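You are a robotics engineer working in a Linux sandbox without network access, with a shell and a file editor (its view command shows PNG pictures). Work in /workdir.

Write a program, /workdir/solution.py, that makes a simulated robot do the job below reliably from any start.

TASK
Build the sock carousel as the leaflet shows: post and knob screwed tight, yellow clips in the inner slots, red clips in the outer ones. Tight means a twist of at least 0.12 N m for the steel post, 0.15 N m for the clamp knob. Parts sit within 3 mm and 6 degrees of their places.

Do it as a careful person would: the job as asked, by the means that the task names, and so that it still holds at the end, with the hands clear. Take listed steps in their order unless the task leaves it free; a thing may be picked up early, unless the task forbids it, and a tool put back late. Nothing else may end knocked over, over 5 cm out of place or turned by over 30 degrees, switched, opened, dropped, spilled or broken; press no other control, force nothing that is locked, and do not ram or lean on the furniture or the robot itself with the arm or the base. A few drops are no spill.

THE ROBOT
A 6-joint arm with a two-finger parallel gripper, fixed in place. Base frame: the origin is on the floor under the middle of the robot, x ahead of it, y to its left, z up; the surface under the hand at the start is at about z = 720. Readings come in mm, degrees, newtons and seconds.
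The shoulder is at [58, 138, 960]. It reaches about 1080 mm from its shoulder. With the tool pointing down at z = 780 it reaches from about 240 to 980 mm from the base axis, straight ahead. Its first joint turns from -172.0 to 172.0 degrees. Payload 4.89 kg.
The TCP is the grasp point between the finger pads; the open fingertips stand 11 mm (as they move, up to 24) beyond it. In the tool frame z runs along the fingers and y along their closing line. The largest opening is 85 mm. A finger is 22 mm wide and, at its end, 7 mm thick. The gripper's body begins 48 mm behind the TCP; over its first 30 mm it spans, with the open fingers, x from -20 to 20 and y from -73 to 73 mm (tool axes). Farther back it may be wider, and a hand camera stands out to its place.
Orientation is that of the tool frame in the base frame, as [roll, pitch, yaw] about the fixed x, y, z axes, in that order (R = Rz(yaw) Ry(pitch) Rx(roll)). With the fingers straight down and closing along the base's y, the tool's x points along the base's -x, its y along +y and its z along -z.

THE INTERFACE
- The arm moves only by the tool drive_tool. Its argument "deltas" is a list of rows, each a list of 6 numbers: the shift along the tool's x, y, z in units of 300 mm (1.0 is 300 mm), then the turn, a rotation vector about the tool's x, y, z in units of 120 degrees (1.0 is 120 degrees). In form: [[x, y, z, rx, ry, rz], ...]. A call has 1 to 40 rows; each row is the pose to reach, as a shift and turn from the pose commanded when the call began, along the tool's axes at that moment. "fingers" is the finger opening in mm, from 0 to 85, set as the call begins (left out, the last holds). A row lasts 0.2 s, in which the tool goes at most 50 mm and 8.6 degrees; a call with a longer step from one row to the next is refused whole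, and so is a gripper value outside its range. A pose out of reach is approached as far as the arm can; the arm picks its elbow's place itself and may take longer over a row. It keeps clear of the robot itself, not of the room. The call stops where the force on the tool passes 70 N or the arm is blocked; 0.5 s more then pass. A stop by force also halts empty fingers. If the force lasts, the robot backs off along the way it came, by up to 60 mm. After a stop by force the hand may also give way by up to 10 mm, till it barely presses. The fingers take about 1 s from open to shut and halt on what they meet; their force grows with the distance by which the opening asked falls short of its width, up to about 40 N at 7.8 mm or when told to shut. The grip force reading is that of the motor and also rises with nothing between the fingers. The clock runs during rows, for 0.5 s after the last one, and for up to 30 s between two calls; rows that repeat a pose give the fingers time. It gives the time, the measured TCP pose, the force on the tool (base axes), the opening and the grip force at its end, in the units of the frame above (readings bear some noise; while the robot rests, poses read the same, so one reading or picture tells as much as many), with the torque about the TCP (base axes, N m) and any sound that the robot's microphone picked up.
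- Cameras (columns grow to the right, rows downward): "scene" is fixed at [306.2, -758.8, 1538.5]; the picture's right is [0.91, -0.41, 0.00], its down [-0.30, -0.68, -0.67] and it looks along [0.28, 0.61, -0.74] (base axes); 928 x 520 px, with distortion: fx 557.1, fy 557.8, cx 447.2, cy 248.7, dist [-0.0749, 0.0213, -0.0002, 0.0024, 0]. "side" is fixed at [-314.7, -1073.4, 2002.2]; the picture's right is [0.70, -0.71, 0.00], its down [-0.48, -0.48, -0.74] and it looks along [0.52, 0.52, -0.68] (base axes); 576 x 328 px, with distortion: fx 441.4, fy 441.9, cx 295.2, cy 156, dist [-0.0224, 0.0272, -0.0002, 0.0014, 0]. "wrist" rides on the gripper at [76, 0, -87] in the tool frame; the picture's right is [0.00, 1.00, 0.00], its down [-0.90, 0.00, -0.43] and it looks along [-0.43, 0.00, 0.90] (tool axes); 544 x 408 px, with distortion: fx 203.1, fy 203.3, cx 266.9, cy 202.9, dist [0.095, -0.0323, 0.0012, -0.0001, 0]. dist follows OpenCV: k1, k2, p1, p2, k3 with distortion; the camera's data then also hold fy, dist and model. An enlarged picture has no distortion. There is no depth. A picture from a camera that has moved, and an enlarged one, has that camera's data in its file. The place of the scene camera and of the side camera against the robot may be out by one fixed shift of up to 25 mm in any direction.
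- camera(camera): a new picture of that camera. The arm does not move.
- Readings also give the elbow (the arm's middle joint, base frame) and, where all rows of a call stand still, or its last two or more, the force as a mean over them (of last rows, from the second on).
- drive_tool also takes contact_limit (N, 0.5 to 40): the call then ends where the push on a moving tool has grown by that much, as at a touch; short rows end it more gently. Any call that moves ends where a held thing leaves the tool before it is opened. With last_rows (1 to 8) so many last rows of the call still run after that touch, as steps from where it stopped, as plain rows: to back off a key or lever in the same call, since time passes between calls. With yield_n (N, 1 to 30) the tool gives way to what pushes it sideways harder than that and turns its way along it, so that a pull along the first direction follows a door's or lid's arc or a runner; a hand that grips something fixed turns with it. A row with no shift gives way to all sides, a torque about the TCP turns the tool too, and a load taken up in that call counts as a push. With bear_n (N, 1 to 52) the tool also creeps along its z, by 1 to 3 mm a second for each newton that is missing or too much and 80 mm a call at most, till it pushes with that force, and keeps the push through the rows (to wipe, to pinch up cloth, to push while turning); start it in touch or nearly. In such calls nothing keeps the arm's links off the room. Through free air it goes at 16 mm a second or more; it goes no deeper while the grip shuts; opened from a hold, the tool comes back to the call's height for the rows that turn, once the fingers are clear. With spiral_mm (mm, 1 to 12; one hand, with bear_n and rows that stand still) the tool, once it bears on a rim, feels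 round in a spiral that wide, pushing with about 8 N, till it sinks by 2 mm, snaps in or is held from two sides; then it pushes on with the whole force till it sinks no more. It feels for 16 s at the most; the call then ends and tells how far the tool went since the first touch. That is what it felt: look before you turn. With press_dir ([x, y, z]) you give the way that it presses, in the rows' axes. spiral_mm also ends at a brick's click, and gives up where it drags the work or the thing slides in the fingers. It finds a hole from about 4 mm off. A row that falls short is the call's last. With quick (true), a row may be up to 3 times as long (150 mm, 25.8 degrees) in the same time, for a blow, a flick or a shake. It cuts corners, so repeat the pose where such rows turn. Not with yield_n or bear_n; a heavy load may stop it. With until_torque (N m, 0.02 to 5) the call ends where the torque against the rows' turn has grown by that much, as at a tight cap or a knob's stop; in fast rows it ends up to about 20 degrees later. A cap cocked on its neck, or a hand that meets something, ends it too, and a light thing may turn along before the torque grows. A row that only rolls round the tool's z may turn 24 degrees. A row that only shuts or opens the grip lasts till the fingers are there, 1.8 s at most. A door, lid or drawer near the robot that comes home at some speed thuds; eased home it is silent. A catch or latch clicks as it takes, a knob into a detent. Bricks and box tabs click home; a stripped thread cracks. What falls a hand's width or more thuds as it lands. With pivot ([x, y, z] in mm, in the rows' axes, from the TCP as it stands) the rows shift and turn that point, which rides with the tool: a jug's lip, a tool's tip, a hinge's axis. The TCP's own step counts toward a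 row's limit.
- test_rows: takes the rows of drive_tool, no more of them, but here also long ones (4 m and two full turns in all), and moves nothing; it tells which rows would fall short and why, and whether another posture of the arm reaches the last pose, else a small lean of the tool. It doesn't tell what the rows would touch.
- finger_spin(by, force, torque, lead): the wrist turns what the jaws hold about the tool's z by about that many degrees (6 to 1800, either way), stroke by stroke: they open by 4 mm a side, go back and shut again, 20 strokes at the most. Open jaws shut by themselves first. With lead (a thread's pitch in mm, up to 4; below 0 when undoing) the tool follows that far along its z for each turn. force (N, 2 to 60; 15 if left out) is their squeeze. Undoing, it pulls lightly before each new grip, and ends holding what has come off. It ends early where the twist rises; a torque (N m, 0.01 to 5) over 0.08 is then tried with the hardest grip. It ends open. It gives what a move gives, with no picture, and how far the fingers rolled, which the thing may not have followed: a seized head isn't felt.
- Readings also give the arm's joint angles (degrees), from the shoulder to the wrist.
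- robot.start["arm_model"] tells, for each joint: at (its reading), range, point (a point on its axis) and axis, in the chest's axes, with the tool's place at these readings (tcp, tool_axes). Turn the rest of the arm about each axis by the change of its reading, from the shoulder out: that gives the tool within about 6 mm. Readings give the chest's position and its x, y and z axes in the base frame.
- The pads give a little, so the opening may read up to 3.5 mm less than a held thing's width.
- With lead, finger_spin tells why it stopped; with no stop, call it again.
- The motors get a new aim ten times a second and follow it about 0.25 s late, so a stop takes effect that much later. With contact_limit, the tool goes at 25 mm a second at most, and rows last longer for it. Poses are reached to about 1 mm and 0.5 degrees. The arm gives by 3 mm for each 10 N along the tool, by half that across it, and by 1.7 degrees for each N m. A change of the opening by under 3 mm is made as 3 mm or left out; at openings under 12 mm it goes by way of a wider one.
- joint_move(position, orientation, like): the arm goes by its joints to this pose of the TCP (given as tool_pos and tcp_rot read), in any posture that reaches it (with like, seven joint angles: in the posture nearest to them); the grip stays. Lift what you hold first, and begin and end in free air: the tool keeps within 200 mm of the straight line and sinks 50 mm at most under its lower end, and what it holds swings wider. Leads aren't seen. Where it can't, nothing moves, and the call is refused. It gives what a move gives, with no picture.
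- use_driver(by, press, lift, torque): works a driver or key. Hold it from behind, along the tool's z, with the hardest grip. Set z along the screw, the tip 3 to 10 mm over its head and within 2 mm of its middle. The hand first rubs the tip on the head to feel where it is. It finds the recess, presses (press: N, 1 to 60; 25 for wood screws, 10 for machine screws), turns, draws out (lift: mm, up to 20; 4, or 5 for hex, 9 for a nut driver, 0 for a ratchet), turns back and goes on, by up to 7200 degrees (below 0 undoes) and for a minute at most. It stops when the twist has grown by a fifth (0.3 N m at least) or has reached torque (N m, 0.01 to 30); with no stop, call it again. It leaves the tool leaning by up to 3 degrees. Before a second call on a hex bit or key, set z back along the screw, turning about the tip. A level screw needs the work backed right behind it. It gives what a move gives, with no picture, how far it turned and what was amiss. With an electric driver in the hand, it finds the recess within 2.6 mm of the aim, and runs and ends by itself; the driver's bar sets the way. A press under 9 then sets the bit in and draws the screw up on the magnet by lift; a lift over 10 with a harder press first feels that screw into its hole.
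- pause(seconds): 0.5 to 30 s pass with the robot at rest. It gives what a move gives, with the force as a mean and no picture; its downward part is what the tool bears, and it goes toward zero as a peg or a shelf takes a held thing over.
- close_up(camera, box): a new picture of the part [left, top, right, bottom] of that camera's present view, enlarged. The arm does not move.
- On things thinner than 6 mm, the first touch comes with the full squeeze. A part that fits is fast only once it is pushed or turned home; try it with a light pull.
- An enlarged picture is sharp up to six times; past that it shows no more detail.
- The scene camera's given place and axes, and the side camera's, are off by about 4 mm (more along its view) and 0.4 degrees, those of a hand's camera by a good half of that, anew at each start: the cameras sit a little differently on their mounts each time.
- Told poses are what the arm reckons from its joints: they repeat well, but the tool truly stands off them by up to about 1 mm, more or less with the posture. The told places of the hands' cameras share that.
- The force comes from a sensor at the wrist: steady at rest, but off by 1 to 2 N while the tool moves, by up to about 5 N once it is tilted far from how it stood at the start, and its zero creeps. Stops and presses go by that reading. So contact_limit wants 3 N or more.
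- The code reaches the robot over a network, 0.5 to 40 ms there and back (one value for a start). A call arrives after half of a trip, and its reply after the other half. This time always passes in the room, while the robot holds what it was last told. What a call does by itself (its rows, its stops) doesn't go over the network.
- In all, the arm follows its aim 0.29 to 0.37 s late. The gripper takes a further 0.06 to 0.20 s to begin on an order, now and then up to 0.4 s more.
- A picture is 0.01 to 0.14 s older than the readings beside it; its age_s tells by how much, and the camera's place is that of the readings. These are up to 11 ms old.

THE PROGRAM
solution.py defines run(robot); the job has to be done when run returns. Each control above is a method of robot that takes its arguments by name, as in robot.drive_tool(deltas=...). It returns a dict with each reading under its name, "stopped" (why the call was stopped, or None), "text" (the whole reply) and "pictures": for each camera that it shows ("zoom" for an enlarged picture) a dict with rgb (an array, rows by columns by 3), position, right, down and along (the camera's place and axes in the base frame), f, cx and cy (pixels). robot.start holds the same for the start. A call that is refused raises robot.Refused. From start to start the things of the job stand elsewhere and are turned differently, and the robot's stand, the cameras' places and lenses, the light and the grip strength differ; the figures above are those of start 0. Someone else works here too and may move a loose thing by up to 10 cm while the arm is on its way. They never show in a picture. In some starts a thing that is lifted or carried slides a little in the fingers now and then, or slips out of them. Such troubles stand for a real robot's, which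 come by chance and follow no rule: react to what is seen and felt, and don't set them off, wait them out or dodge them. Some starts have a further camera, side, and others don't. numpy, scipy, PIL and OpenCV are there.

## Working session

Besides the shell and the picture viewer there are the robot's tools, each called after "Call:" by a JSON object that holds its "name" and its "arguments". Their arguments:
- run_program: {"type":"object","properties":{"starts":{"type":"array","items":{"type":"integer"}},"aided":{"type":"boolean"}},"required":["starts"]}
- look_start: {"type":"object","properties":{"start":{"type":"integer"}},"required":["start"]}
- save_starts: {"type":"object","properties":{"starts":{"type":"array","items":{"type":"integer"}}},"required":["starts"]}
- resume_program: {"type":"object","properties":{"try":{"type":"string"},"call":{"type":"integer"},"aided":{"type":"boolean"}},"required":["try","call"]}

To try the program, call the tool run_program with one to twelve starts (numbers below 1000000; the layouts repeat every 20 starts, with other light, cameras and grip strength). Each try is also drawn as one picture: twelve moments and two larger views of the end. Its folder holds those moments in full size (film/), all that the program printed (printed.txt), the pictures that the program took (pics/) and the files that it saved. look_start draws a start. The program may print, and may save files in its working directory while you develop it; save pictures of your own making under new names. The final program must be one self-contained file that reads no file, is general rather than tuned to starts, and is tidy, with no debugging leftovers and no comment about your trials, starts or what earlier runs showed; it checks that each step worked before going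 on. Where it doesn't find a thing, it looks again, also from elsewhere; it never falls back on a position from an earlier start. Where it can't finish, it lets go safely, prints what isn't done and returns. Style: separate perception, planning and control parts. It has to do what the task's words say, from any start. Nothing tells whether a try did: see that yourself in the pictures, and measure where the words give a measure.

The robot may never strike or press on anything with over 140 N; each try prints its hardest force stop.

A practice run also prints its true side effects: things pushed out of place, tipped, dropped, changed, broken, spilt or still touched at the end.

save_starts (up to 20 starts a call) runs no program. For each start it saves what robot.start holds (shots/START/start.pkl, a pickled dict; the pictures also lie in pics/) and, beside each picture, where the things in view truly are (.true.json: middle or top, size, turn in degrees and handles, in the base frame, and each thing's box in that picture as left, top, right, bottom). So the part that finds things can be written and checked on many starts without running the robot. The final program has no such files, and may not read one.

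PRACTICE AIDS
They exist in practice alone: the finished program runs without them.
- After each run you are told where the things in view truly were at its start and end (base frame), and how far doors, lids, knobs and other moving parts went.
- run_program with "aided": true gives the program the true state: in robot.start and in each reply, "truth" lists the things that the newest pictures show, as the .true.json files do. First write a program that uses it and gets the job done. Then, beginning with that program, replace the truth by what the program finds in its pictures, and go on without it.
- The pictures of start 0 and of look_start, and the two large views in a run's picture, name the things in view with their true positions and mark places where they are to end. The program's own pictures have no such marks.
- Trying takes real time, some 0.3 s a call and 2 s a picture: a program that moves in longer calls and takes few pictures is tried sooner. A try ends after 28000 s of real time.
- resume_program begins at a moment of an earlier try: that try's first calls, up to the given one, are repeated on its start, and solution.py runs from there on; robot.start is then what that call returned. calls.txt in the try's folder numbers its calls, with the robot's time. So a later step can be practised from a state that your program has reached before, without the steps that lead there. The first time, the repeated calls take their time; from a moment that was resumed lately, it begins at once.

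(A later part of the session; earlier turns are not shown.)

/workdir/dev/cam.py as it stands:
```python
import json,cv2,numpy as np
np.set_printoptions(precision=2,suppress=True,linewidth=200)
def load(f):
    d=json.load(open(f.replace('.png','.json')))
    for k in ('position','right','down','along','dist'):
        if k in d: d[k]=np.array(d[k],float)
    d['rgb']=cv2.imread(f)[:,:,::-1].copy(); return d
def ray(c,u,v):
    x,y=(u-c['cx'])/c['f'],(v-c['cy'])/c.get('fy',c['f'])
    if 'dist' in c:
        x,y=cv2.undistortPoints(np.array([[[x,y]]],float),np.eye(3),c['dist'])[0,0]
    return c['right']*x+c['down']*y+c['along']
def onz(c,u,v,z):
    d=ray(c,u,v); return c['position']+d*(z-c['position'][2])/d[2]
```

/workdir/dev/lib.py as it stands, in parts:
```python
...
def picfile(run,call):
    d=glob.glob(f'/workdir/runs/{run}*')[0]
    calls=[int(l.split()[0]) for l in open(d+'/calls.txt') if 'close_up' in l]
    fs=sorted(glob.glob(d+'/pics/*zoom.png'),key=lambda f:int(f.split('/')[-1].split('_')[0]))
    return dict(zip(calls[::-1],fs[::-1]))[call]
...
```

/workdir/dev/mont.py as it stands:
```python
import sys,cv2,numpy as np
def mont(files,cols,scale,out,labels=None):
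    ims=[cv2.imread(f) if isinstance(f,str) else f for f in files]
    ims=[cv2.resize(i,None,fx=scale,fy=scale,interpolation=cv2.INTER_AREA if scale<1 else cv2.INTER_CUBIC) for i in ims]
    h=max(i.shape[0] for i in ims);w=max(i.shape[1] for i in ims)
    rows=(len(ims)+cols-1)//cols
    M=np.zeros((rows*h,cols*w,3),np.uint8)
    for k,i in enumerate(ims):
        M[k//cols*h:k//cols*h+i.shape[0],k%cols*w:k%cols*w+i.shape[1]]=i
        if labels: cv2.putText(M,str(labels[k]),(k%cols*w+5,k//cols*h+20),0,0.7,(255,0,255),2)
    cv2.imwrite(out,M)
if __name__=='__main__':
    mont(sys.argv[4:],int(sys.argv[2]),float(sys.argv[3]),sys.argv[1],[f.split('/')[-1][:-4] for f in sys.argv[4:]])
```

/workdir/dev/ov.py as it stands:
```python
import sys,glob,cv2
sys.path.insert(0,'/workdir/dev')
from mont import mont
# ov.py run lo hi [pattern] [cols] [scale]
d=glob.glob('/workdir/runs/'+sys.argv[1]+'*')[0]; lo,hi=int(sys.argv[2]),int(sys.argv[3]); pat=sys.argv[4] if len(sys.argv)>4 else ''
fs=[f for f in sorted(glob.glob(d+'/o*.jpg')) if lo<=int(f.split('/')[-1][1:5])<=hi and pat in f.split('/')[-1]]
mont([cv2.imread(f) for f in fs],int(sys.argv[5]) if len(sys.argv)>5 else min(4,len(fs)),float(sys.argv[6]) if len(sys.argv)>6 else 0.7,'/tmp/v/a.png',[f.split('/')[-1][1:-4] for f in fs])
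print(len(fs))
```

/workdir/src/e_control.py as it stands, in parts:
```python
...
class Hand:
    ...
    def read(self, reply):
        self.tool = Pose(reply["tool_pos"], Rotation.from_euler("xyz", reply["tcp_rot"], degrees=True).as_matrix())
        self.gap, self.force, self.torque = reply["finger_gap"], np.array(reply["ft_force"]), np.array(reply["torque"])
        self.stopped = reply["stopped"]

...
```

Call:
{"name": "run_program", "arguments": {"starts": [22,23,29,38]}}

```text
start 22: the program ran to its end; ended at 697 s after 315 calls; force stops 0; side effects: none; picture: runs/017_start22/film.png
truly, at the start (base frame, mm): carousel foot middle [623.0, -214.0, 738.0], turned 88.0 degrees; pocketed hub middle [472.0, -125.0, 736.0], turned -127.0 degrees; white carousel arm middle [431.0, 194.0, 753.0], turned -47.0 degrees; white carousel arm middle [829.0, 114.0, 726.0], turned 117.0 degrees; white carousel arm middle [723.0, -45.0, 726.0], turned -104.0 degrees; white carousel arm middle [594.0, 240.0, 736.0], turned 120.0 degrees; white carousel arm middle [598.0, -33.0, 726.0], turned -42.0 degrees; round hub cover middle [791.0, -243.0, 725.0], turned -123.0 degrees; yellow sock clip middle [433.0, -336.0, 764.0], turned -102.0 degrees; yellow sock clip middle [482.0, -347.0, 764.0], turned -102.0 degrees; yellow sock clip middle [531.0, -357.0, 764.0], turned -102.0 degrees; yellow sock clip middle [580.0, -367.0, 764.0], turned -102.0 degrees; yellow sock clip middle [629.0, -377.0, 764.0], turned -102.0 degrees; red sock clip middle [504.0, -450.0, 764.0], turned -92.0 degrees; red sock clip middle [554.0, -452.0, 764.0], turned -92.0 degrees; red sock clip middle [604.0, -454.0, 764.0], turned -92.0 degrees
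truly, at the end (base frame, mm): carousel foot middle [621.0, -212.0, 738.0], turned 86.0 degrees; pocketed hub middle [621.0, -212.0, 881.0], turned -123.0 degrees; white carousel arm middle [592.0, -190.0, 755.0], turned -154.0 degrees; white carousel arm middle [599.0, -297.0, 886.0], turned -105.0 degrees; white carousel arm middle [690.0, -156.0, 886.0], turned 39.0 degrees; white carousel arm middle [531.0, -132.0, 732.0], turned -165.0 degrees; white carousel arm middle [696.0, -260.0, 883.0], turned -33.0 degrees; round hub cover middle [791.0, -243.0, 725.0], turned -123.0 degrees; yellow sock clip middle [433.0, -336.0, 764.0], turned -102.0 degrees; yellow sock clip middle [482.0, -347.0, 764.0], turned -102.0 degrees; yellow sock clip middle [531.0, -357.0, 764.0], turned -102.0 degrees; yellow sock clip middle [580.0, -367.0, 764.0], turned -102.0 degrees; yellow sock clip middle [629.0, -377.0, 764.0], turned -102.0 degrees; red sock clip middle [504.0, -450.0, 764.0], turned -92.0 degrees; red sock clip middle [554.0, -452.0, 764.0], turned -92.0 degrees; red sock clip middle [604.0, -454.0, 764.0], turned -92.0 degrees
[100] Trying again, since the arm has left the fingers.
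[188] SOUND heard: thud
[194] Trying again, since the arm is not seen in its place.
[240] Trying again, since the arm is not seen in its place.
[256] Trying again, since the arm is not where it was.
[270] Trying again, since the arm is not where it was.
[286] Trying again, since the arm is not where it was.
[300] Trying again, since the arm is not where it was.
[314] Trying again, since the arm is not where it was.
[315] Not done: fit the arm (2), fit the cover (1), fit the knob (1), screw the knob tight (1), fit the yellow clip (5), fit the red clip (5), check the carousel (1)

start 23: the program ran to its end; ended at 674 s after 353 calls; force stops 0; side effects: none; picture: runs/017_start23/film.png
truly, at the start (base frame, mm): carousel foot middle [680.0, -99.0, 738.0], turned -117.0 degrees; pocketed hub middle [590.0, 61.0, 736.0], turned -150.0 degrees; white carousel arm middle [462.0, 203.0, 726.0], turned 76.0 degrees; white carousel arm middle [566.0, 314.0, 742.0], turned 102.0 degrees; white carousel arm middle [680.0, 328.0, 735.0], turned 77.0 degrees; white carousel arm middle [761.0, 113.0, 726.0], turned 167.0 degrees; white carousel arm middle [759.0, 317.0, 736.0], turned 118.0 degrees; round hub cover middle [695.0, -247.0, 725.0], turned -11.0 degrees; yellow sock clip middle [544.0, -321.0, 764.0], turned -92.0 degrees; yellow sock clip middle [594.0, -323.0, 764.0], turned -92.0 degrees; yellow sock clip middle [644.0, -325.0, 764.0], turned -92.0 degrees; yellow sock clip middle [694.0, -326.0, 764.0], turned -92.0 degrees; yellow sock clip middle [744.0, -328.0, 764.0], turned -92.0 degrees; red sock clip middle [595.0, -412.0, 764.0], turned -89.0 degrees; red sock clip middle [645.0, -412.0, 764.0], turned -89.0 degrees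; red sock clip middle [695.0, -411.0, 764.0], turned -89.0 degrees
truly, at the end (base frame, mm): carousel foot middle [704.0, -73.0, 738.0], turned -106.0 degrees; pocketed hub middle [704.0, -73.0, 880.0], turned -128.0 degrees; white carousel arm middle [774.0, -128.0, 887.0], turned -38.0 degrees; white carousel arm middle [674.0, -156.0, 887.0], turned -110.0 degrees; white carousel arm middle [679.0, 12.0, 887.0], turned 106.0 degrees; white carousel arm middle [615.0, -70.0, 887.0], turned 178.0 degrees; white carousel arm middle [777.0, -24.0, 887.0], turned 34.0 degrees; round hub cover middle [695.0, -247.0, 725.0], turned -11.0 degrees; yellow sock clip middle [544.0, -321.0, 764.0], turned -92.0 degrees; yellow sock clip middle [594.0, -323.0, 764.0], turned -92.0 degrees; yellow sock clip middle [644.0, -325.0, 764.0], turned -92.0 degrees; yellow sock clip middle [694.0, -326.0, 764.0], turned -92.0 degrees; yellow sock clip middle [744.0, -328.0, 764.0], turned -92.0 degrees; red sock clip middle [595.0, -412.0, 764.0], turned -89.0 degrees; red sock clip middle [645.0, -412.0, 764.0], turned -89.0 degrees; red sock clip middle [695.0, -411.0, 764.0], turned -89.0 degrees
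[93] Trying again, since the arm is not seen in its place.
[182] Trying again, since the foot is not where it was.
[220] Trying again, since the foot is not where it was.
[242] Trying again, since the foot is not where it was.
[264] Trying again, since the foot is not where it was.
[286] Trying again, since the foot is not where it was.
[308] Trying again, since the foot is not where it was.
[327] SOUND heard: thud
[330] Trying again, since the foot is not where it was.
[352] Trying again, since the foot is not where it was.
[353] Not done: fit the arm (1), fit the cover (1), fit the knob (1), screw the knob tight (1), fit the yellow clip (5), fit the red clip (5), check the carousel (1)

start 29: the program ran to its end; ended at 271 s after 119 calls; force stops 0; side effects: none; picture: runs/017_start29/film.png
truly, at the start (base frame, mm): carousel foot middle [764.0, -247.0, 738.0], turned 43.0 degrees; pocketed hub middle [577.0, -113.0, 736.0], turned 65.0 degrees; white carousel arm middle [771.0, -32.0, 726.0], turned 15.0 degrees; white carousel arm middle [580.0, -7.0, 726.0], turned 159.0 degrees; white carousel arm middle [894.0, 2.0, 726.0], turned -91.0 degrees; white carousel arm middle [592.0, 284.0, 726.0], turned -72.0 degrees; white carousel arm middle [832.0, 204.0, 738.0], turned 179.0 degrees; round hub cover middle [546.0, -402.0, 725.0], turned 92.0 degrees; yellow sock clip middle [624.0, -410.0, 764.0], turned -97.0 degrees; yellow sock clip middle [674.0, -416.0, 764.0], turned -97.0 degrees; yellow sock clip middle [723.0, -422.0, 764.0], turned -97.0 degrees; yellow sock clip middle [773.0, -428.0, 764.0], turned -97.0 degrees; yellow sock clip middle [823.0, -434.0, 764.0], turned -97.0 degrees; red sock clip middle [576.0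, -512.0, 764.0], turned -91.0 degrees; red sock clip middle [626.0, -513.0, 764.0], turned -91.0 degrees; red sock clip middle [676.0, -513.0, 764.0], turned -91.0 degrees
truly, at the end (base frame, mm): carousel foot middle [750.0, -165.0, 738.0], turned 43.0 degrees; pocketed hub middle [577.0, -113.0, 736.0], turned 65.0 degrees; white carousel arm middle [771.0, -32.0, 726.0], turned 15.0 degrees; white carousel arm middle [580.0, -7.0, 726.0], turned 159.0 degrees; white carousel arm middle [894.0, 2.0, 726.0], turned -91.0 degrees; white carousel arm middle [592.0, 284.0, 726.0], turned -72.0 degrees; white carousel arm middle [832.0, 204.0, 738.0], turned 179.0 degrees; round hub cover middle [546.0, -402.0, 725.0], turned 92.0 degrees; yellow sock clip middle [624.0, -410.0, 764.0], turned -97.0 degrees; yellow sock clip middle [674.0, -416.0, 764.0], turned -97.0 degrees; yellow sock clip middle [723.0, -422.0, 764.0], turned -97.0 degrees; yellow sock clip middle [773.0, -428.0, 764.0], turned -97.0 degrees; yellow sock clip middle [823.0, -434.0, 764.0], turned -97.0 degrees; red sock clip middle [576.0, -512.0, 764.0], turned -91.0 degrees; red sock clip middle [626.0, -513.0, 764.0], turned -91.0 degrees; red sock clip middle [676.0, -513.0, 764.0], turned -91.0 degrees
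[38] SOUND heard: thud
[39] Trying again, since the post has left the fingers.
[55] Trying again, since no post can be picked up.
[69] Trying again, since the post is not where it was.
[85] Trying again, since no post can be picked up.
[101] Trying again, since no post can be picked up.
[102] Trying again, since the hand did not get there (None).
[118] Trying again, since no post can be picked up.
[119] Not done: fit the post (1), screw the post tight (1), fit the hub (1), fit the arm (5), fit the cover (1), fit the knob (1), screw the knob tight (1), fit the yellow clip (5), fit the red clip (5), check the carousel (1)

start 38: the program ran to its end; ended at 1154 s after 653 calls; force stops 0; side effects: none; picture: runs/017_start38/film.png
truly, at the start (base frame, mm): carousel foot middle [854.0, -86.0, 738.0], turned -102.0 degrees; pocketed hub middle [673.0, -75.0, 736.0], turned -149.0 degrees; white carousel arm middle [547.0, 131.0, 726.0], turned -88.0 degrees; white carousel arm middle [640.0, 194.0, 743.0], turned 135.0 degrees; white carousel arm middle [992.0, 226.0, 726.0], turned 138.0 degrees; white carousel arm middle [770.0, 235.0, 737.0], turned 64.0 degrees; white carousel arm middle [979.0, 60.0, 726.0], turned 178.0 degrees; round hub cover middle [709.0, -219.0, 725.0], turned 31.0 degrees; yellow sock clip middle [690.0, -385.0, 764.0], turned -83.0 degrees; yellow sock clip middle [740.0, -379.0, 764.0], turned -83.0 degrees; yellow sock clip middle [790.0, -373.0, 764.0], turned -83.0 degrees; yellow sock clip middle [839.0, -367.0, 764.0], turned -83.0 degrees; yellow sock clip middle [889.0, -361.0, 764.0], turned -83.0 degrees; red sock clip middle [630.0, -450.0, 764.0], turned -90.0 degrees; red sock clip middle [680.0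, -450.0, 764.0], turned -90.0 degrees; red sock clip middle [730.0, -450.0, 764.0], turned -90.0 degrees
truly, at the end (base frame, mm): carousel foot middle [780.0, -1.0, 738.0], turned -101.0 degrees; pocketed hub middle [780.0, -1.0, 880.0], turned 161.0 degrees; white carousel arm middle [631.0, 390.0, 726.0], turned 30.0 degrees; white carousel arm middle [751.0, -85.0, 887.0], turned -109.0 degrees; white carousel arm middle [631.0, -121.0, 726.0], turned -30.0 degrees; white carousel arm middle [851.0, -54.0, 887.0], turned -37.0 degrees; white carousel arm middle [754.0, 83.0, 887.0], turned 107.0 degrees; round hub cover middle [709.0, -219.0, 725.0], turned 31.0 degrees; yellow sock clip middle [690.0, -385.0, 764.0], turned -83.0 degrees; yellow sock clip middle [740.0, -379.0, 764.0], turned -83.0 degrees; yellow sock clip middle [790.0, -373.0, 764.0], turned -83.0 degrees; yellow sock clip middle [839.0, -367.0, 764.0], turned -83.0 degrees; yellow sock clip middle [889.0, -361.0, 764.0], turned -83.0 degrees; red sock clip middle [630.0, -450.0, 764.0], turned -90.0 degrees; red sock clip middle [680.0, -450.0, 764.0], turned -90.0 degrees; red sock clip middle [730.0, -450.0, 764.0], turned -90.0 degrees
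[39] Trying again, since the foot is not where it was.
[65] Trying again, since the foot is not where it was.
[157] Trying again, since the arm is not seen in its place.
[222] Trying again, since the arm does not go in.
[258] Trying again, since the arm does not go in.
[328] Trying again, since the arm does not go in.
[372] Trying again, since the arm does not go in.
[421] Trying again, since the arm does not go in.
[470] Trying again, since the arm does not go in.
[524] Trying again, since the arm does not go in.
[582] Trying again, since the arm does not go in.
[645] Trying again, since the arm does not go in.
[653] Not done: fit the arm (3), fit the cover (1), fit the knob (1), screw the knob tight (1), fit the yellow clip (5), fit the red clip (5), check the carousel (1)
```

```bash
cd /workdir && sed -n '/STEP fit the arm/,$p' runs/017_start23/log.txt | cut -c1-200 | head -64
```

```text
[74 160s] STEP fit the arm
[74 160s]    route arm [826.7  97.9 755.7] yaw 167.5 tilt 10.2 cost 4.3 at [32.  0. 11.] lean 5/5 j6 10/37 open 38  1.5s
[76 165s]    loose arm sup 0.99 n363 shift [-0.8 -0.1 -0.6] turn [-0.3 -0.2 -0.1] tries 2
[77 169s]    move err [-0.6   0.25 -0.1 ] F [ 0.7 -0.2  0.1] gap 37.4
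[80 172s]    held arm sup 0.99 n334 shift [-0.7 -0.3 -0. ] turn [ 0.1 -0.1 -0.3] tries 1
[80 172s]    WAIT shifted [ 62.11 -13.87  25.  ] lean 5
[82 174s]    held arm sup 0.96 n338 shift [ 1.  -0.1  0.1] turn [ 0.1 -0.2  0. ] tries 1
[82 174s]    fitted hub sup 0.94 n76 shift [ 0.2 -0.6  0. ] turn [0.2 0.  0. ] tries 1
[84 179s]    stop: stopped in row 9: the 
[84 179s]    move err [ 0.75 -0.04  2.14] F [0.4 0.3 0.6] gap 24.1
[86 180s]    held arm sup 0.99 n277 shift [-0.  -0.2 -0.4] turn [-0.3 -0.2  0. ] tries 1
[89 182s]    fitted arm sup 0.99 n308 shift [-0.   1.  -5.3] turn [-3.4 -2.2  0.1] tries 1
[91 185s]    fitted arm sup 0.99 n253 shift [-0.1  0.9 -5.4] turn [-4.1 -1.3  0.1] tries 1
[93 190s]    fitted arm sup 0.99 n256 shift [-0.   1.  -5.4] turn [-3.5 -2.2  0.1] tries 1
[93 190s] Trying again, since the arm is not seen in its place.
[105 211s]    find_turn True -5.0
[105 211s]    stock True {'arm': 5, 'cover': 1, 'knob': 1, 'yellow clip': 5, 'red clip': 5} 4.9s level 719.3
[105 211s]      new arm [1162.2 -698.9  757.1] yaw 77.7 tilt 11.6
[105 211s]    route arm [447.6 138.9 759.7] yaw 76.0 tilt 11.8 cost 0.5 at [32.  0. 11.] lean 7/5 j6 -67/5 open 38  0.0s
[107 219s]    loose arm sup 0.99 n346 shift [ 0.8  4.4 23.5] turn [ -42.4 -171.4   34.8] tries 2
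[107 219s]    route arm [446.9 136.1 746.4] yaw 76.2 tilt 169.5 cost 14.4 at [ 41.   0. -19.] lean 41/60 j6 135/-31 open 38 VIA [546.   44.4 724.3] yaw 60.0 tilt 90.0 0.8s
[109 226s]    loose arm sup 0.92 n322 shift [ -0.9  -4.7 -26.3] turn [ 42.1 170.8 -32.3] tries 2
[109 226s]    route arm [447.  137.8 755.2] yaw 76.1 tilt 10.4 cost 0.5 at [32.  0. 11.] lean 5/5 j6 -68/5 open 38  0.0s
[111 233s]    loose arm sup 0.99 n343 shift [ 0.6  4.8 26.3] turn [ 42.4 171.9 -32.6] tries 2
[111 233s]    route arm [446.9 136.2 746.4] yaw 76.2 tilt 169.4 cost 14.3 at [ 41.   0. -19.] lean 41/60 j6 135/-31 open 38 VIA [546.   44.4 724.3] yaw 60.0 tilt 90.0 0.8s
[113 241s]    loose arm sup 0.95 n324 shift [ -0.5  -4.8 -26.5] turn [ 42.3 171.5 -32.4] tries 2
[113 241s]    route arm [790.6 262.7 774.1] yaw 117.7 tilt 17.4 cost 1.3 at [29.  0. 16.] lean 8/10 j6 -103/5 open 38  0.1s
[115 248s]    loose arm sup 0.95 n334 shift [-1.4 -0.9  0.6] turn [-2.8  4.8 -1.7] tries 2
[116 252s]    move err [ 0.09 -0.29  0.18] F [0.  0.  0.3] gap 37.4
[119 255s]    held arm sup 0.90 n193 shift [-0.3 -0.  -1.1] turn [-0.3  0.4  0.2] tries 1
[121 261s]    held arm sup 0.70 n140 shift [-0.1  0.2  4.9] turn [-0.2 -1.5  0.2] tries 37
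[121 261s]    fitted hub sup 0.84 n157 shift [-3.2  1.1  0.1] turn [-1.2 -1.4  5.2] tries 1
[123 265s]    stop: stopped in row 9: the 
[123 265s]    move err [-0.73  0.08  4.6 ] F [0.6 0.6 0.1] gap 24.1
[125 266s]    held arm sup 0.66 n159 shift [ 1.2 -0.4 -0.8] turn [-0.5 -0.8  0.2] tries 37
[128 269s]    fitted arm sup 0.81 n317 shift [ 0.9 -1.5 -2. ] turn [ 0.7  0.9 -0.4] tries 1
[128 269s] STEP fit the arm
[128 269s]    route arm [447.1 137.9 755.1] yaw 76.1 tilt 10.4 cost 0.7 at [32.  0. 11.] lean 6/5 j6 -68/-70 open 38  0.0s
[130 273s]    loose arm sup 0.99 n339 shift [-0.3  0.1  0.8] turn [ 0.1  1.3 -0.2] tries 2
[131 277s]    move err [ 0.24 -0.14  0.26] F [0.  0.2 0.6] gap 38.9
[134 280s]    held arm sup 0.98 n168 shift [ 0.5 -0.  -0.6] turn [-0.3  0.8 -0.1] tries 1
[136 288s]    held arm sup 0.92 n123 shift [ 0.9 -1.   0.4] turn [-0.  -0.4 -0.1] tries 1
[136 288s]    fitted hub sup 0.83 n146 shift [ 0.9 -0.2 -0. ] turn [0.4 0.7 0.2] tries 1
[138 291s]    stop: stopped in row 9: the 
[138 291s]    move err [-0.67 -0.26  2.44] F [0.1 0.3 1.5] gap 24.1
[140 292s]    held arm sup 0.94 n111 shift [ 0.4 -0.8 -0.6] turn [ 0.3 -0.   0.1] tries 1
[143 295s]    fitted arm sup 0.98 n317 shift [ 0.4 -0.7 -1.6] turn [ 1.4 -0.3  0.4] tries 1
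[143 295s] STEP fit the arm
[143 295s]    route arm [666.1 267.3 773.5] yaw 76.8 tilt 17.3 cost 1.6 at [29.  0. 16.] lean 7/10 j6 -60/-72 open 38  0.1s
[145 302s]    loose arm sup 0.97 n331 shift [ 0.2 -0.1 -0.2] turn [-0.8 -2.4  0.7] tries 2
[146 305s]    move err [1.03 0.36 0.17] F [-0.3 -0.1  0.3] gap 38.9
[149 308s]    held arm sup 0.97 n203 shift [ 0.5 -1.  -1. ] turn [-0.7 -0.1  0.4] tries 1
[151 311s]    held arm sup 0.97 n156 shift [ 0.2 -0.1  0.4] turn [ 0.1 -0.2 -0. ] tries 1
[151 311s]    fitted hub sup 0.75 n124 shift [-0.1 -0.5 -0.2] turn [0.2 0.3 0.4] tries 1
[153 314s]    stop: stopped in row 5: the 
[153 314s]    move err [ 0.4  -0.02 27.68] F [ 0.3  0.1 -0.5] gap 24.1
[157 317s]    held arm sup 0.98 n143 shift [-0.3 -0.1 -0.4] turn [-0.1  0.1 -0. ] tries 1
[157 317s]    fitted hub sup 0.75 n129 shift [ 0.1  0.5 -0.1] turn [-0.1  0.2 -0.8] tries 1
[159 321s]    stop: stopped in row 9: the 
[159 321s]    move err [-0.46  0.    2.78] F [0.2 0.2 1.3] gap 24.1
[161 322s]    held arm sup 0.98 n135 shift [ 0.7  0.9 -0.2] turn [ 0.1 -0.  -0. ] tries 1
[164 324s]    fitted arm sup 0.99 n311 shift [ 0.3 -0.1 -0. ] turn [-0.8  0.6 -0.5] tries 1
[164 324s] STEP fit the arm
[164 324s]    route arm [581.7 245.3 762.1] yaw 102.5 tilt 1.7 cost 2.0 at [33.  0. 11.] lean 2/1 j6 -87/-141 open 38  0.0s
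```

```bash
cd /workdir && python3 dev/ov.py 017_start23 78 93 '' 4 0.7
```

```text
6
```

View /tmp/v/a.png

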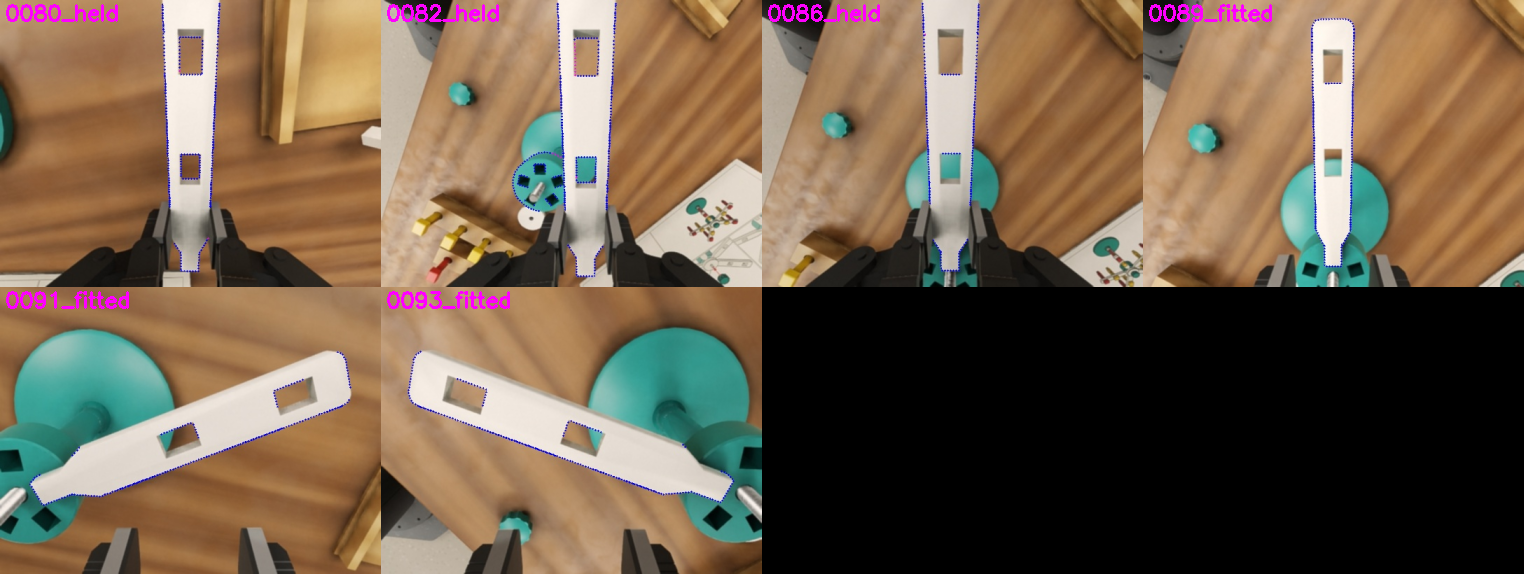

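```bash
cd /workdir && sed -n '/STEP fit the arm/,$p' runs/017_start23/log.txt | cut -c1-200 | sed -n 65,90p; grep "fitted arm" runs/015_start{0,5}/log.txt runs/017_start{22,38}/log.txt | cut -c1-150 | head -20; grep "confirm arm" runs/015_start{0,5}/log.txt | cut -c1-150
```

```text
[166 327s]    loose arm sup 0.98 n348 shift [-0.1  1.  25.5] turn [-39.  175.5  -5.6] tries 2
[166 327s]    route arm [581.7 245.2 751.9] yaw 102.5 tilt 178.1 cost 10.7 at [ 41.   0. -19.] lean 32/60 j6 108/-31 open 38 VIA [546.   44.4 724.3] yaw 60.0 tilt 90.0 0.8s
[168 335s]    loose arm sup 0.95 n327 shift [ -0.1  -0.8 -26.1] turn [-38.9 175.2  -5.6] tries 2
[168 335s]    route arm [581.3 245.4 761.6] yaw 102.5 tilt 1.7 cost 2.0 at [33.  0. 11.] lean 2/1 j6 -87/-141 open 38  0.0s
[170 341s]    loose arm sup 0.98 n353 shift [-0.4  0.6 26.4] turn [-38.9 175.3  -5.6] tries 2
[170 341s]    route arm [581.4 245.  752.1] yaw 102.5 tilt 178.1 cost 10.7 at [ 41.   0. -19.] lean 32/60 j6 108/-31 open 38 VIA [546.   44.4 724.3] yaw 60.0 tilt 90.0 0.9s
[172 348s]    loose arm sup 0.97 n326 shift [  0.3  -0.6 -26.4] turn [  38.7 -174.6    5.4] tries 2
[172 348s]    route arm [1162.2 -698.9  757.1] yaw 77.7 tilt 11.6 None 0.0s
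[172 348s]    CARRY [681.13 -98.59 719.82] -> [735.     0.   719.33] over 0 post
[174 353s]    fitted post's top sup 0.94 n44 shift [ 0.1 -0.6  0.1] turn [ 0. -0. -0.] tries 1
[175 356s]    move err [ 0.51  0.17 -0.14] F [0.3 0.4 0.4] gap 22.0
[178 363s]    stop: stopped in row 13: the held thing left the tool; the commanded pose is now the measured one
[182 367s] Trying again, since the foot is not where it was.
[194 384s]    find_turn True 24.0
[194 384s]    stock True {'arm': 2, 'cover': 1, 'knob': 1, 'yellow clip': 5, 'red clip': 5} 4.0s level 719.3
[194 384s]    route arm [582.3 245.5 761.4] yaw 102.7 tilt 1.5 cost 1.1 at [33.  0. 11.] lean 2/1 j6 -87/116 open 38  0.0s
[196 392s]    loose arm sup 0.98 n344 shift [-0.4 -0.5  0.1] turn [-0.4 -0.4 -0.1] tries 2
[197 395s]    move err [-0.32 -0.48  0.23] F [0.8 0.6 0.2] gap 38.5
[200 398s]    held arm sup 0.93 n150 shift [ 0.3  0.6 -0.2] turn [-0.3 -0.3  0.1] tries 1
[203 409s]    held arm sup 0.92 n119 shift [ 0.2 -1.5 -0.5] turn [-0.2  0.1 -0.1] tries 1
[203 409s]    fitted hub sup 0.66 n106 shift [-3.   1.1  0.1] turn [-0.4 -1.2 -0.6] tries 1
[205 413s]    stop: stopped in row 9: the 
[205 413s]    move err [-0.15 -0.18  2.87] F [0.1 1.2 1. ] gap 24.1
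[207 414s]    held arm sup 0.95 n111 shift [-0.7 -0.4 -0.5] turn [ 0.2 -0.3  0. ] tries 1
[210 416s]    fitted arm sup 0.99 n343 shift [-0.6 -0.5  0.6] turn [ 0.1  0.  -0. ] tries 1
[210 416s] STEP fit the arm
runs/017_start22/log.txt:[134 313s]    fitted arm sup 0.98 n285 shift [-2.   3.7 -2.5] turn [2.1 2.8 1.1] tries 1
runs/017_start22/log.txt:[149 336s]    fitted arm sup 0.99 n289 shift [-1.7  1.4 -1. ] turn [-1.6  2.   0.9] tries 1
runs/017_start22/log.txt:[165 366s]    fitted arm sup 0.99 n303 shift [-1.9  0.2 -2.1] turn [ 2.8  0.2 -1. ] tries 1
runs/017_start38/log.txt:[153 309s]    fitted arm sup 0.99 n300 shift [ 0.   1.2 -4.9] turn [-2.6 -2.7 -0.8] tries 1
runs/017_start38/log.txt:[155 312s]    fitted arm sup 0.97 n250 shift [ 0.3  1.4 -5.5] turn [-2.8 -2.6 -0.7] tries 1
runs/017_start38/log.txt:[157 317s]    fitted arm sup 0.99 n251 shift [ 0.4  1.6 -5.4] turn [-1.9 -3.8 -0.8] tries 1
runs/017_start38/log.txt:[184 365s]    fitted arm sup 0.87 n313 shift [ 1.2 -0.6 -0.9] turn [ 0.1  0.4 -0.1] tries 1
runs/017_start38/log.txt:[293 547s]    fitted arm sup 0.99 n312 shift [-0.8 -0.4 -4.2] turn [ 2.6 -1.1  0.2] tries 1
runs/015_start0/log.txt:[95 206s]    confirm arm sup 0.89 n307 moved [ 0.2  -0.2   1.4   0.09  1.73 -0.01] tries 1
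runs/015_start0/log.txt:[111 231s]    confirm arm sup 0.99 n303 moved [ 1.99  1.06  1.22 -0.12  3.52  1.38] tries 1
runs/015_start0/log.txt:[125 256s]    confirm arm sup 0.98 n301 moved [ 1.2   0.46  0.82 -0.32  2.06  0.01] tries 1
runs/015_start0/log.txt:[140 288s]    confirm arm sup 0.98 n319 moved [ 0.82  0.85  0.01 -0.03  2.1  -0.22] tries 1
runs/015_start0/log.txt:[174 357s]    confirm arm sup 0.99 n358 moved [ 0.75  0.12  0.56 -0.06  1.38  0.47] tries 1
runs/015_start5/log.txt:[109 269s]    confirm arm sup 0.93 n290 moved [ 1.19 -0.63  1.13  0.3   2.95 -0.1 ] tries 1
runs/015_start5/log.txt:[123 292s]    confirm arm sup 0.99 n302 moved [1.28 0.72 0.67 0.47 2.49 0.1 ] tries 1
runs/015_start5/log.txt:[137 316s]    confirm arm sup 0.99 n313 moved [ 0.88 -0.13  0.58 -0.11  1.63 -0.23] tries 1
runs/015_start5/log.txt:[151 342s]    confirm arm sup 0.98 n332 moved [ 1.28 -0.25  0.07  0.36  0.54 -0.02] tries 1
runs/015_start5/log.txt:[168 371s]    confirm arm sup 0.92 n299 moved [ 1.71  0.55 -1.45 -0.01  0.5  -0.03] tries 1
```

```bash
cd /workdir && sed -n '/^\[210 /,$p' runs/017_start23/log.txt | cut -c1-170 | head -14; sed -n '1,/STEP fit the hub/p' runs/017_start38/log.txt | cut -c1-170 | head -32; cat > /tmp/t1.py <<'E'
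exec(open('dev/lib.py').read())
ims=[cv2.imread(f) for f in ['runs/017_start23/o0107_loose.jpg','runs/017_start23/o0109_loose.jpg','runs/017_start23/o0166_loose.jpg','runs/017_start23/o0168_loose.jpg']]
ims+=[cv2.imread(picfile('017_start23',c)) for c in (182,220)]+[cv2.imread(picfile('017_start38',c)) for c in (39,65)]
mont(ims,4,0.8,'/tmp/v/a.png')
E
python3 /tmp/t1.py
```

```text
[210 416s]    fitted arm sup 0.99 n343 shift [-0.6 -0.5  0.6] turn [ 0.1  0.  -0. ] tries 1
[210 416s] STEP fit the arm
[210 416s]    route arm [1162.1 -704.8  746.8] yaw 77.1 tilt 168.1 None 0.0s
[210 416s]    CARRY [683.2  -95.27 719.82] -> [735.     0.   719.33] over 0 post
[212 422s]    fitted post's top sup 0.88 n43 shift [0.1 0.1 0. ] turn [ 0. -0. -0.] tries 1
[213 425s]    move err [0.26 0.49 0.56] F [0.2 0.4 1. ] gap 22.0
[216 431s]    stop: stopped in row 12: the held thing left the tool; the commanded pose is now the measured one
[220 435s] Trying again, since the foot is not where it was.
[232 453s]    find_turn True -2.4
[232 453s]    stock True {'cover': 1, 'knob': 1, 'yellow clip': 5, 'red clip': 5, 'arm': 1} 3.5s level 719.3
[232 453s]    route arm [1163.2 -706.4  746.5] yaw 75.9 tilt 167.1 None 0.0s
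[232 453s]    CARRY [685.89 -92.75 719.82] -> [735.     0.   719.33] over 0 post
[234 460s]    fitted post's top sup 0.92 n44 shift [-3.4  0.4  0. ] turn [ 0. -0. -0.] tries 1
[235 464s]    move err [-0.25  0.36  0.36] F [ 0.1 -0.1  0.2] gap 22.0
[0 0s] STEP find the parts
[12 17s]    stock True {'post': 1, 'hub': 1, 'arm': 5, 'cover': 1, 'knob': 1, 'yellow clip': 5, 'red clip': 5} 8.5s level 720.0
[20 41s]    stock True {'post': 1, 'hub': 1, 'arm': 5, 'cover': 1, 'knob': 1, 'yellow clip': 5, 'red clip': 5} 8.2s level 719.0
[20 41s] STEP fit the post
[20 41s]    CARRY [856.09 -87.44 719.07] -> [780.     0.   718.97] over 0 foot
[22 53s]    fitted foot sup 0.98 n170 shift [-2.5  1.5  0.4] turn [-0. -0.  0.] tries 1
[23 56s]    move err [ 0.8  -0.22  0.06] F [-0.8  0.   0.7] gap 22.4
[27 65s]    stop: stopped in row 9: the 
[27 65s]    move err [ 0.6 -0.5 10. ] F [  0.3  -0.1 -13.6] gap 7.6
[31 70s]    carried to [780.35   0.   719.07]
[31 70s]    route post [ 959.2 -544.1  723.9] yaw -0.0 tilt 0.0 cost 13.4 at [-11.   3. 111.] lean 45/45 j6 159/39 open 36  0.1s
[33 78s]    loose post's top sup 0.94 n137 shift [-1.5 -0.2  0.5] turn [-0.2 -0.2 -0. ] tries 1
[34 81s]    move err [-0.13  0.43  0.04] F [-0.5  0.9 -0.2] gap 36.5
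[37 84s]    held post sup 0.94 n212 shift [-0.3 -0.2 -0.4] turn [-0.   0.4 -0.1] tries 1
[39 89s]    held post sup 0.96 n152 shift [-1.5  1.2 -0. ] turn [0.1 0.1 0.1] tries 1
[39 89s]    UNSEEN foot sup 0.00 n0 shift [0. 0. 0.] turn [0. 0. 0.] tries 4
[39 89s] Trying again, since the foot is not where it was.
[51 108s]    again hub [672.5 -75.6 718.9] yaw 12.8 tilt 0.0 sup 0.35 n17
[51 108s]    stock False {'arm': 5, 'cover': 1, 'knob': 1, 'yellow clip': 5, 'red clip': 5} 4.3s level 719.0
[51 108s]    stock False {'arm': 5, 'cover': 1, 'knob': 1, 'yellow clip': 5, 'red clip': 5} 5.0s level 719.0
[63 135s]    stock True {'arm': 5, 'cover': 1, 'knob': 1, 'yellow clip': 5, 'red clip': 5, 'hub': 1} 6.8s level 719.0
[63 135s]      new hub [672.3 -75.4 718.3] yaw 12.9 tilt 0.0
[65 146s]    held post sup 0.93 n142 shift [ 0.  -0.  -0.1] turn [0.9 0.4 0.1] tries 1
[65 146s]    UNSEEN foot sup 0.00 n0 shift [0. 0. 0.] turn [0. 0. 0.] tries 4
[65 146s] Trying again, since the foot is not where it was.
[67 150s]    held post sup 0.90 n218 shift [0.2 0.5 0.1] turn [-0.1 -0.1  0. ] tries 1
[69 153s]    stop: stopped in row 9: the 
[69 153s]    move err [0.15 0.08 1.77] F [-0.9  0.  -0.2] gap 21.9
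[84 175s]    stock True {'arm': 5, 'cover': 1, 'knob': 1, 'yellow clip': 5, 'red clip': 5, 'hub': 1, 'post': 1} 3.9s level 719.0
[84 175s]    route post [660.1 375.4 718.3] yaw 150.0 tilt 0.4 cost 0.0 at [  0.   0. 162.] lean 0/0 j6 6/0 open 22  0.0s
[86 181s]    loose post's top sup 0.98 n137 shift [-0.4  0.4  0.2] turn [-0.2 -0.5  0. ] tries 1
[87 185s]    move err [-0.7  -0.32 -0.07] F [-0.2 -0.9  0.2] gap 22.4
```

View /tmp/v/a.png

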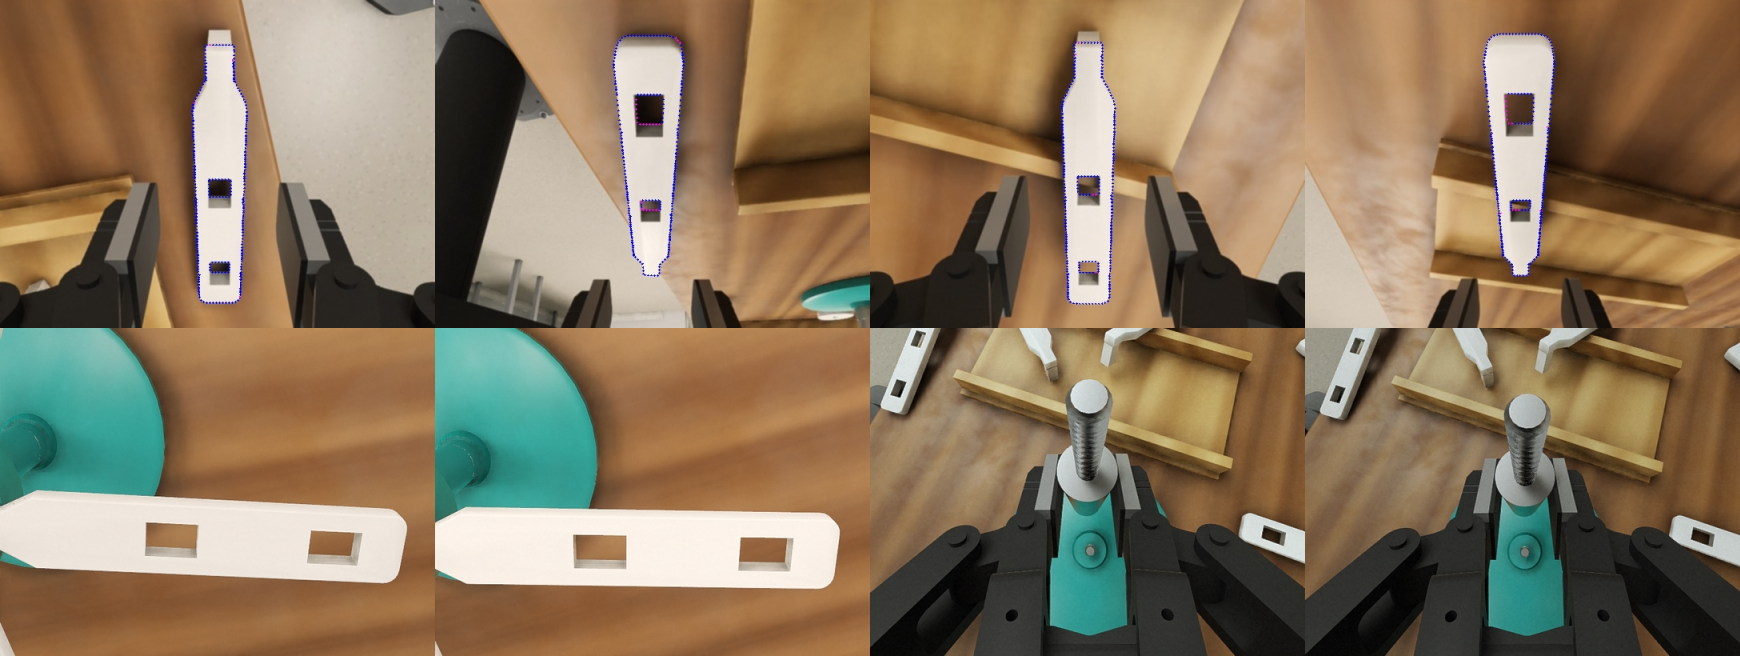

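```bash
cd /workdir && sed -n '/^\[157 .*Try/,/^\[258 .*Try/p' runs/017_start38/log.txt | grep -v "stop:" | cut -c1-165 | head -60
```

```text
[157 317s] Trying again, since the arm is not seen in its place.
[169 338s]    stock True {'arm': 5, 'cover': 1, 'knob': 1, 'yellow clip': 5, 'red clip': 5} 5.0s level 719.0
[169 338s]      new arm [966.8 496.8 744.9] yaw 0.1 tilt 179.8
[169 338s]    route arm [739.9 182.2 776.3] yaw 63.6 tilt 20.4 cost 2.0 at [29.  0. 16.] lean 12/10 j6 -56/-0 open 38  0.1s
[171 346s]    loose arm sup 0.97 n328 shift [-0.5  0.2 -0.6] turn [ 0.5 -0.1  0.2] tries 2
[172 350s]    move err [ 0.15  0.7  -0.46] F [-0.9 -1.1  0.1] gap 38.1
[175 352s]    held arm sup 0.96 n189 shift [-0.7  0.2 -0.9] turn [-0.3  0.1  0.1] tries 1
[177 357s]    held arm sup 0.76 n149 shift [-2.6 -0.3  4. ] turn [-0.5 -0.9  0.1] tries 37
[177 357s]    fitted hub sup 0.77 n201 shift [-0.3  0.4  0.3] turn [-0.9 -0.5 -0.8] tries 1
[179 362s]    move err [-0.71  0.1   4.93] F [-0.7 -0.5  0.4] gap 24.0
[181 362s]    held arm sup 0.83 n158 shift [ 1.5 -0.1 -0.1] turn [-0.7 -2.1  0.3] tries 1
[184 365s]    fitted arm sup 0.87 n313 shift [ 1.2 -0.6 -0.9] turn [ 0.1  0.4 -0.1] tries 1
[184 365s] STEP fit the arm
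[184 365s]    route arm [689.1 145.9 760.6] yaw 135.1 tilt 1.6 cost 3.0 at [33.  0. 16.] lean 2/1 j6 -131/-67 open 38  0.2s
[186 372s]    loose arm sup 0.95 n348 shift [-0.8  0.9 26.3] turn [-127.4  127.    -3.2] tries 2
[186 372s]    route arm [688.2 145.7 751.2] yaw 135.1 tilt 178.4 cost 13.3 at [ 46.   0. -28.] lean 31/60 j6 55/23 open 38 VIA [614.4 384.  724. ] yaw -30.0 tilt 90.
[188 379s]    loose arm sup 0.96 n305 shift [ -0.   -1.3 -26.2] turn [ 127.  -126.8    3.3] tries 2
[188 379s]    route arm [688.2 145.5 760.9] yaw 135.0 tilt 2.0 cost 3.0 at [33.  0. 16.] lean 2/1 j6 -131/-67 open 38  0.2s
[190 385s]    loose arm sup 0.96 n347 shift [ 0.2  1.1 26.3] turn [-127.   126.8   -3.3] tries 2
[190 385s]    route arm [688.3 145.5 751.1] yaw 135.1 tilt 178.3 cost 13.2 at [ 46.   0. -28.] lean 31/60 j6 55/23 open 38 VIA [614.4 384.  724. ] yaw -30.0 tilt 90.
[192 392s]    loose arm sup 0.97 n308 shift [ -0.3  -1.2 -26.1] turn [ 127.4 -127.2    3.2] tries 2
[192 392s]    route arm [543.1 197.  756.9] yaw -87.3 tilt 11.2 cost 0.8 at [32.  0. 11.] lean 6/5 j6 88/-69 open 38  0.0s
[194 395s]    loose arm sup 0.98 n335 shift [-0.2  0.2 -0.1] turn [-0.5 -0.1 -0.2] tries 2
[195 399s]    move err [-0.33 -0.2  -0.51] F [-0.6  0.5  0.5] gap 38.9
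[198 402s]    held arm sup 0.89 n187 shift [-0.6  0.1 -0.5] turn [ 0.3 -0.2  0.6] tries 1
[200 408s]    held arm sup 0.97 n129 shift [-2.   0.5 -0.2] turn [-0.1 -0.1  0. ] tries 1
[200 408s]    fitted hub sup 0.35 n159 shift [ 0.2  0.5 -0.3] turn [-0.2  0.2  6.2] tries 2
[202 410s]    move err [-0.09  0.38 37.64] F [-0.9 -0.7 -0.4] gap 24.0
[206 417s]    held arm sup 0.94 n150 shift [-2.5 -0.3 -1.6] turn [ 2.4  0.2 -0.5] tries 1
[206 417s]    fitted hub sup 0.47 n168 shift [-0.3 -0.3 -0.3] turn [ 0.7  0.2 11.4] tries 2
[208 420s]    move err [-0.46  0.29 36.9 ] F [-0.6 -1.6 -0.4] gap 24.0
[212 423s]    held arm sup 0.90 n147 shift [-0.4  0.3 -0.8] turn [ 1.7  0.8 -0.1] tries 1
[212 423s]    fitted hub sup 0.65 n169 shift [-0.1  0.1  0.3] turn [-0.2  1.4 20. ] tries 2
[214 426s]    move err [ 0.4   0.18 37.26] F [-1.7 -0.8 -0.2] gap 24.0
[218 429s]    held arm sup 0.82 n147 shift [0.1 0.8 1. ] turn [0.4 0.2 0.5] tries 1
[218 429s]    fitted hub sup 0.61 n167 shift [ 0.1 -0.1 -0.1] turn [-0.   0.5 -0.1] tries 1
[220 432s]    move err [ 1.19  0.44 37.37] F [-0.9 -0.5  0. ] gap 24.0
[222 434s] Trying again, since the arm does not go in.
[234 452s]    stock True {'arm': 3, 'cover': 1, 'knob': 1, 'yellow clip': 5, 'red clip': 5} 3.7s level 719.0
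[236 459s]    held arm sup 0.78 n123 shift [ 0.2  0.4 -1.6] turn [ 1.2  1.2 -0.3] tries 37
[236 459s]    fitted hub sup 0.59 n166 shift [ 0.1 -0.2 -0. ] turn [-0.   0.4  0. ] tries 1
[238 462s]    move err [ 1.08  0.28 36.83] F [-0.3 -0.5 -0.4] gap 24.0
[242 465s]    held arm sup 0.76 n116 shift [-0.1  0.4  0.1] turn [ 0.8  0.7 -0.1] tries 37
[242 465s]    fitted hub sup 0.60 n169 shift [ 0.   0.1 -0. ] turn [-0.1  0.3 -0. ] tries 1
[244 468s]    move err [ 1.69 -0.11 37.69] F [-0.1 -1.2  0.3] gap 24.0
[248 472s]    held arm sup 0.78 n119 shift [-0.2  0.  -1. ] turn [ 1.4  1.3 -0.2] tries 37
[248 472s]    fitted hub sup 0.61 n172 shift [ 0.  -0.2  0.1] turn [ 0.   0.2 -0. ] tries 1
[250 474s]    move err [ 1.52  0.51 37.88] F [-0.7 -0.6 -0.4] gap 24.0
[254 478s]    held arm sup 0.76 n119 shift [-0.6  0.8 -0.1] turn [0.8 0.8 0.2] tries 37
[254 478s]    fitted hub sup 0.63 n176 shift [-0.2  0.2  0.2] turn [-0.2 -0.1  0.2] tries 1
[256 481s]    move err [ 0.94  0.87 37.53] F [-0.8 -1.3  0.8] gap 24.0
[258 483s] Trying again, since the arm does not go in.
```

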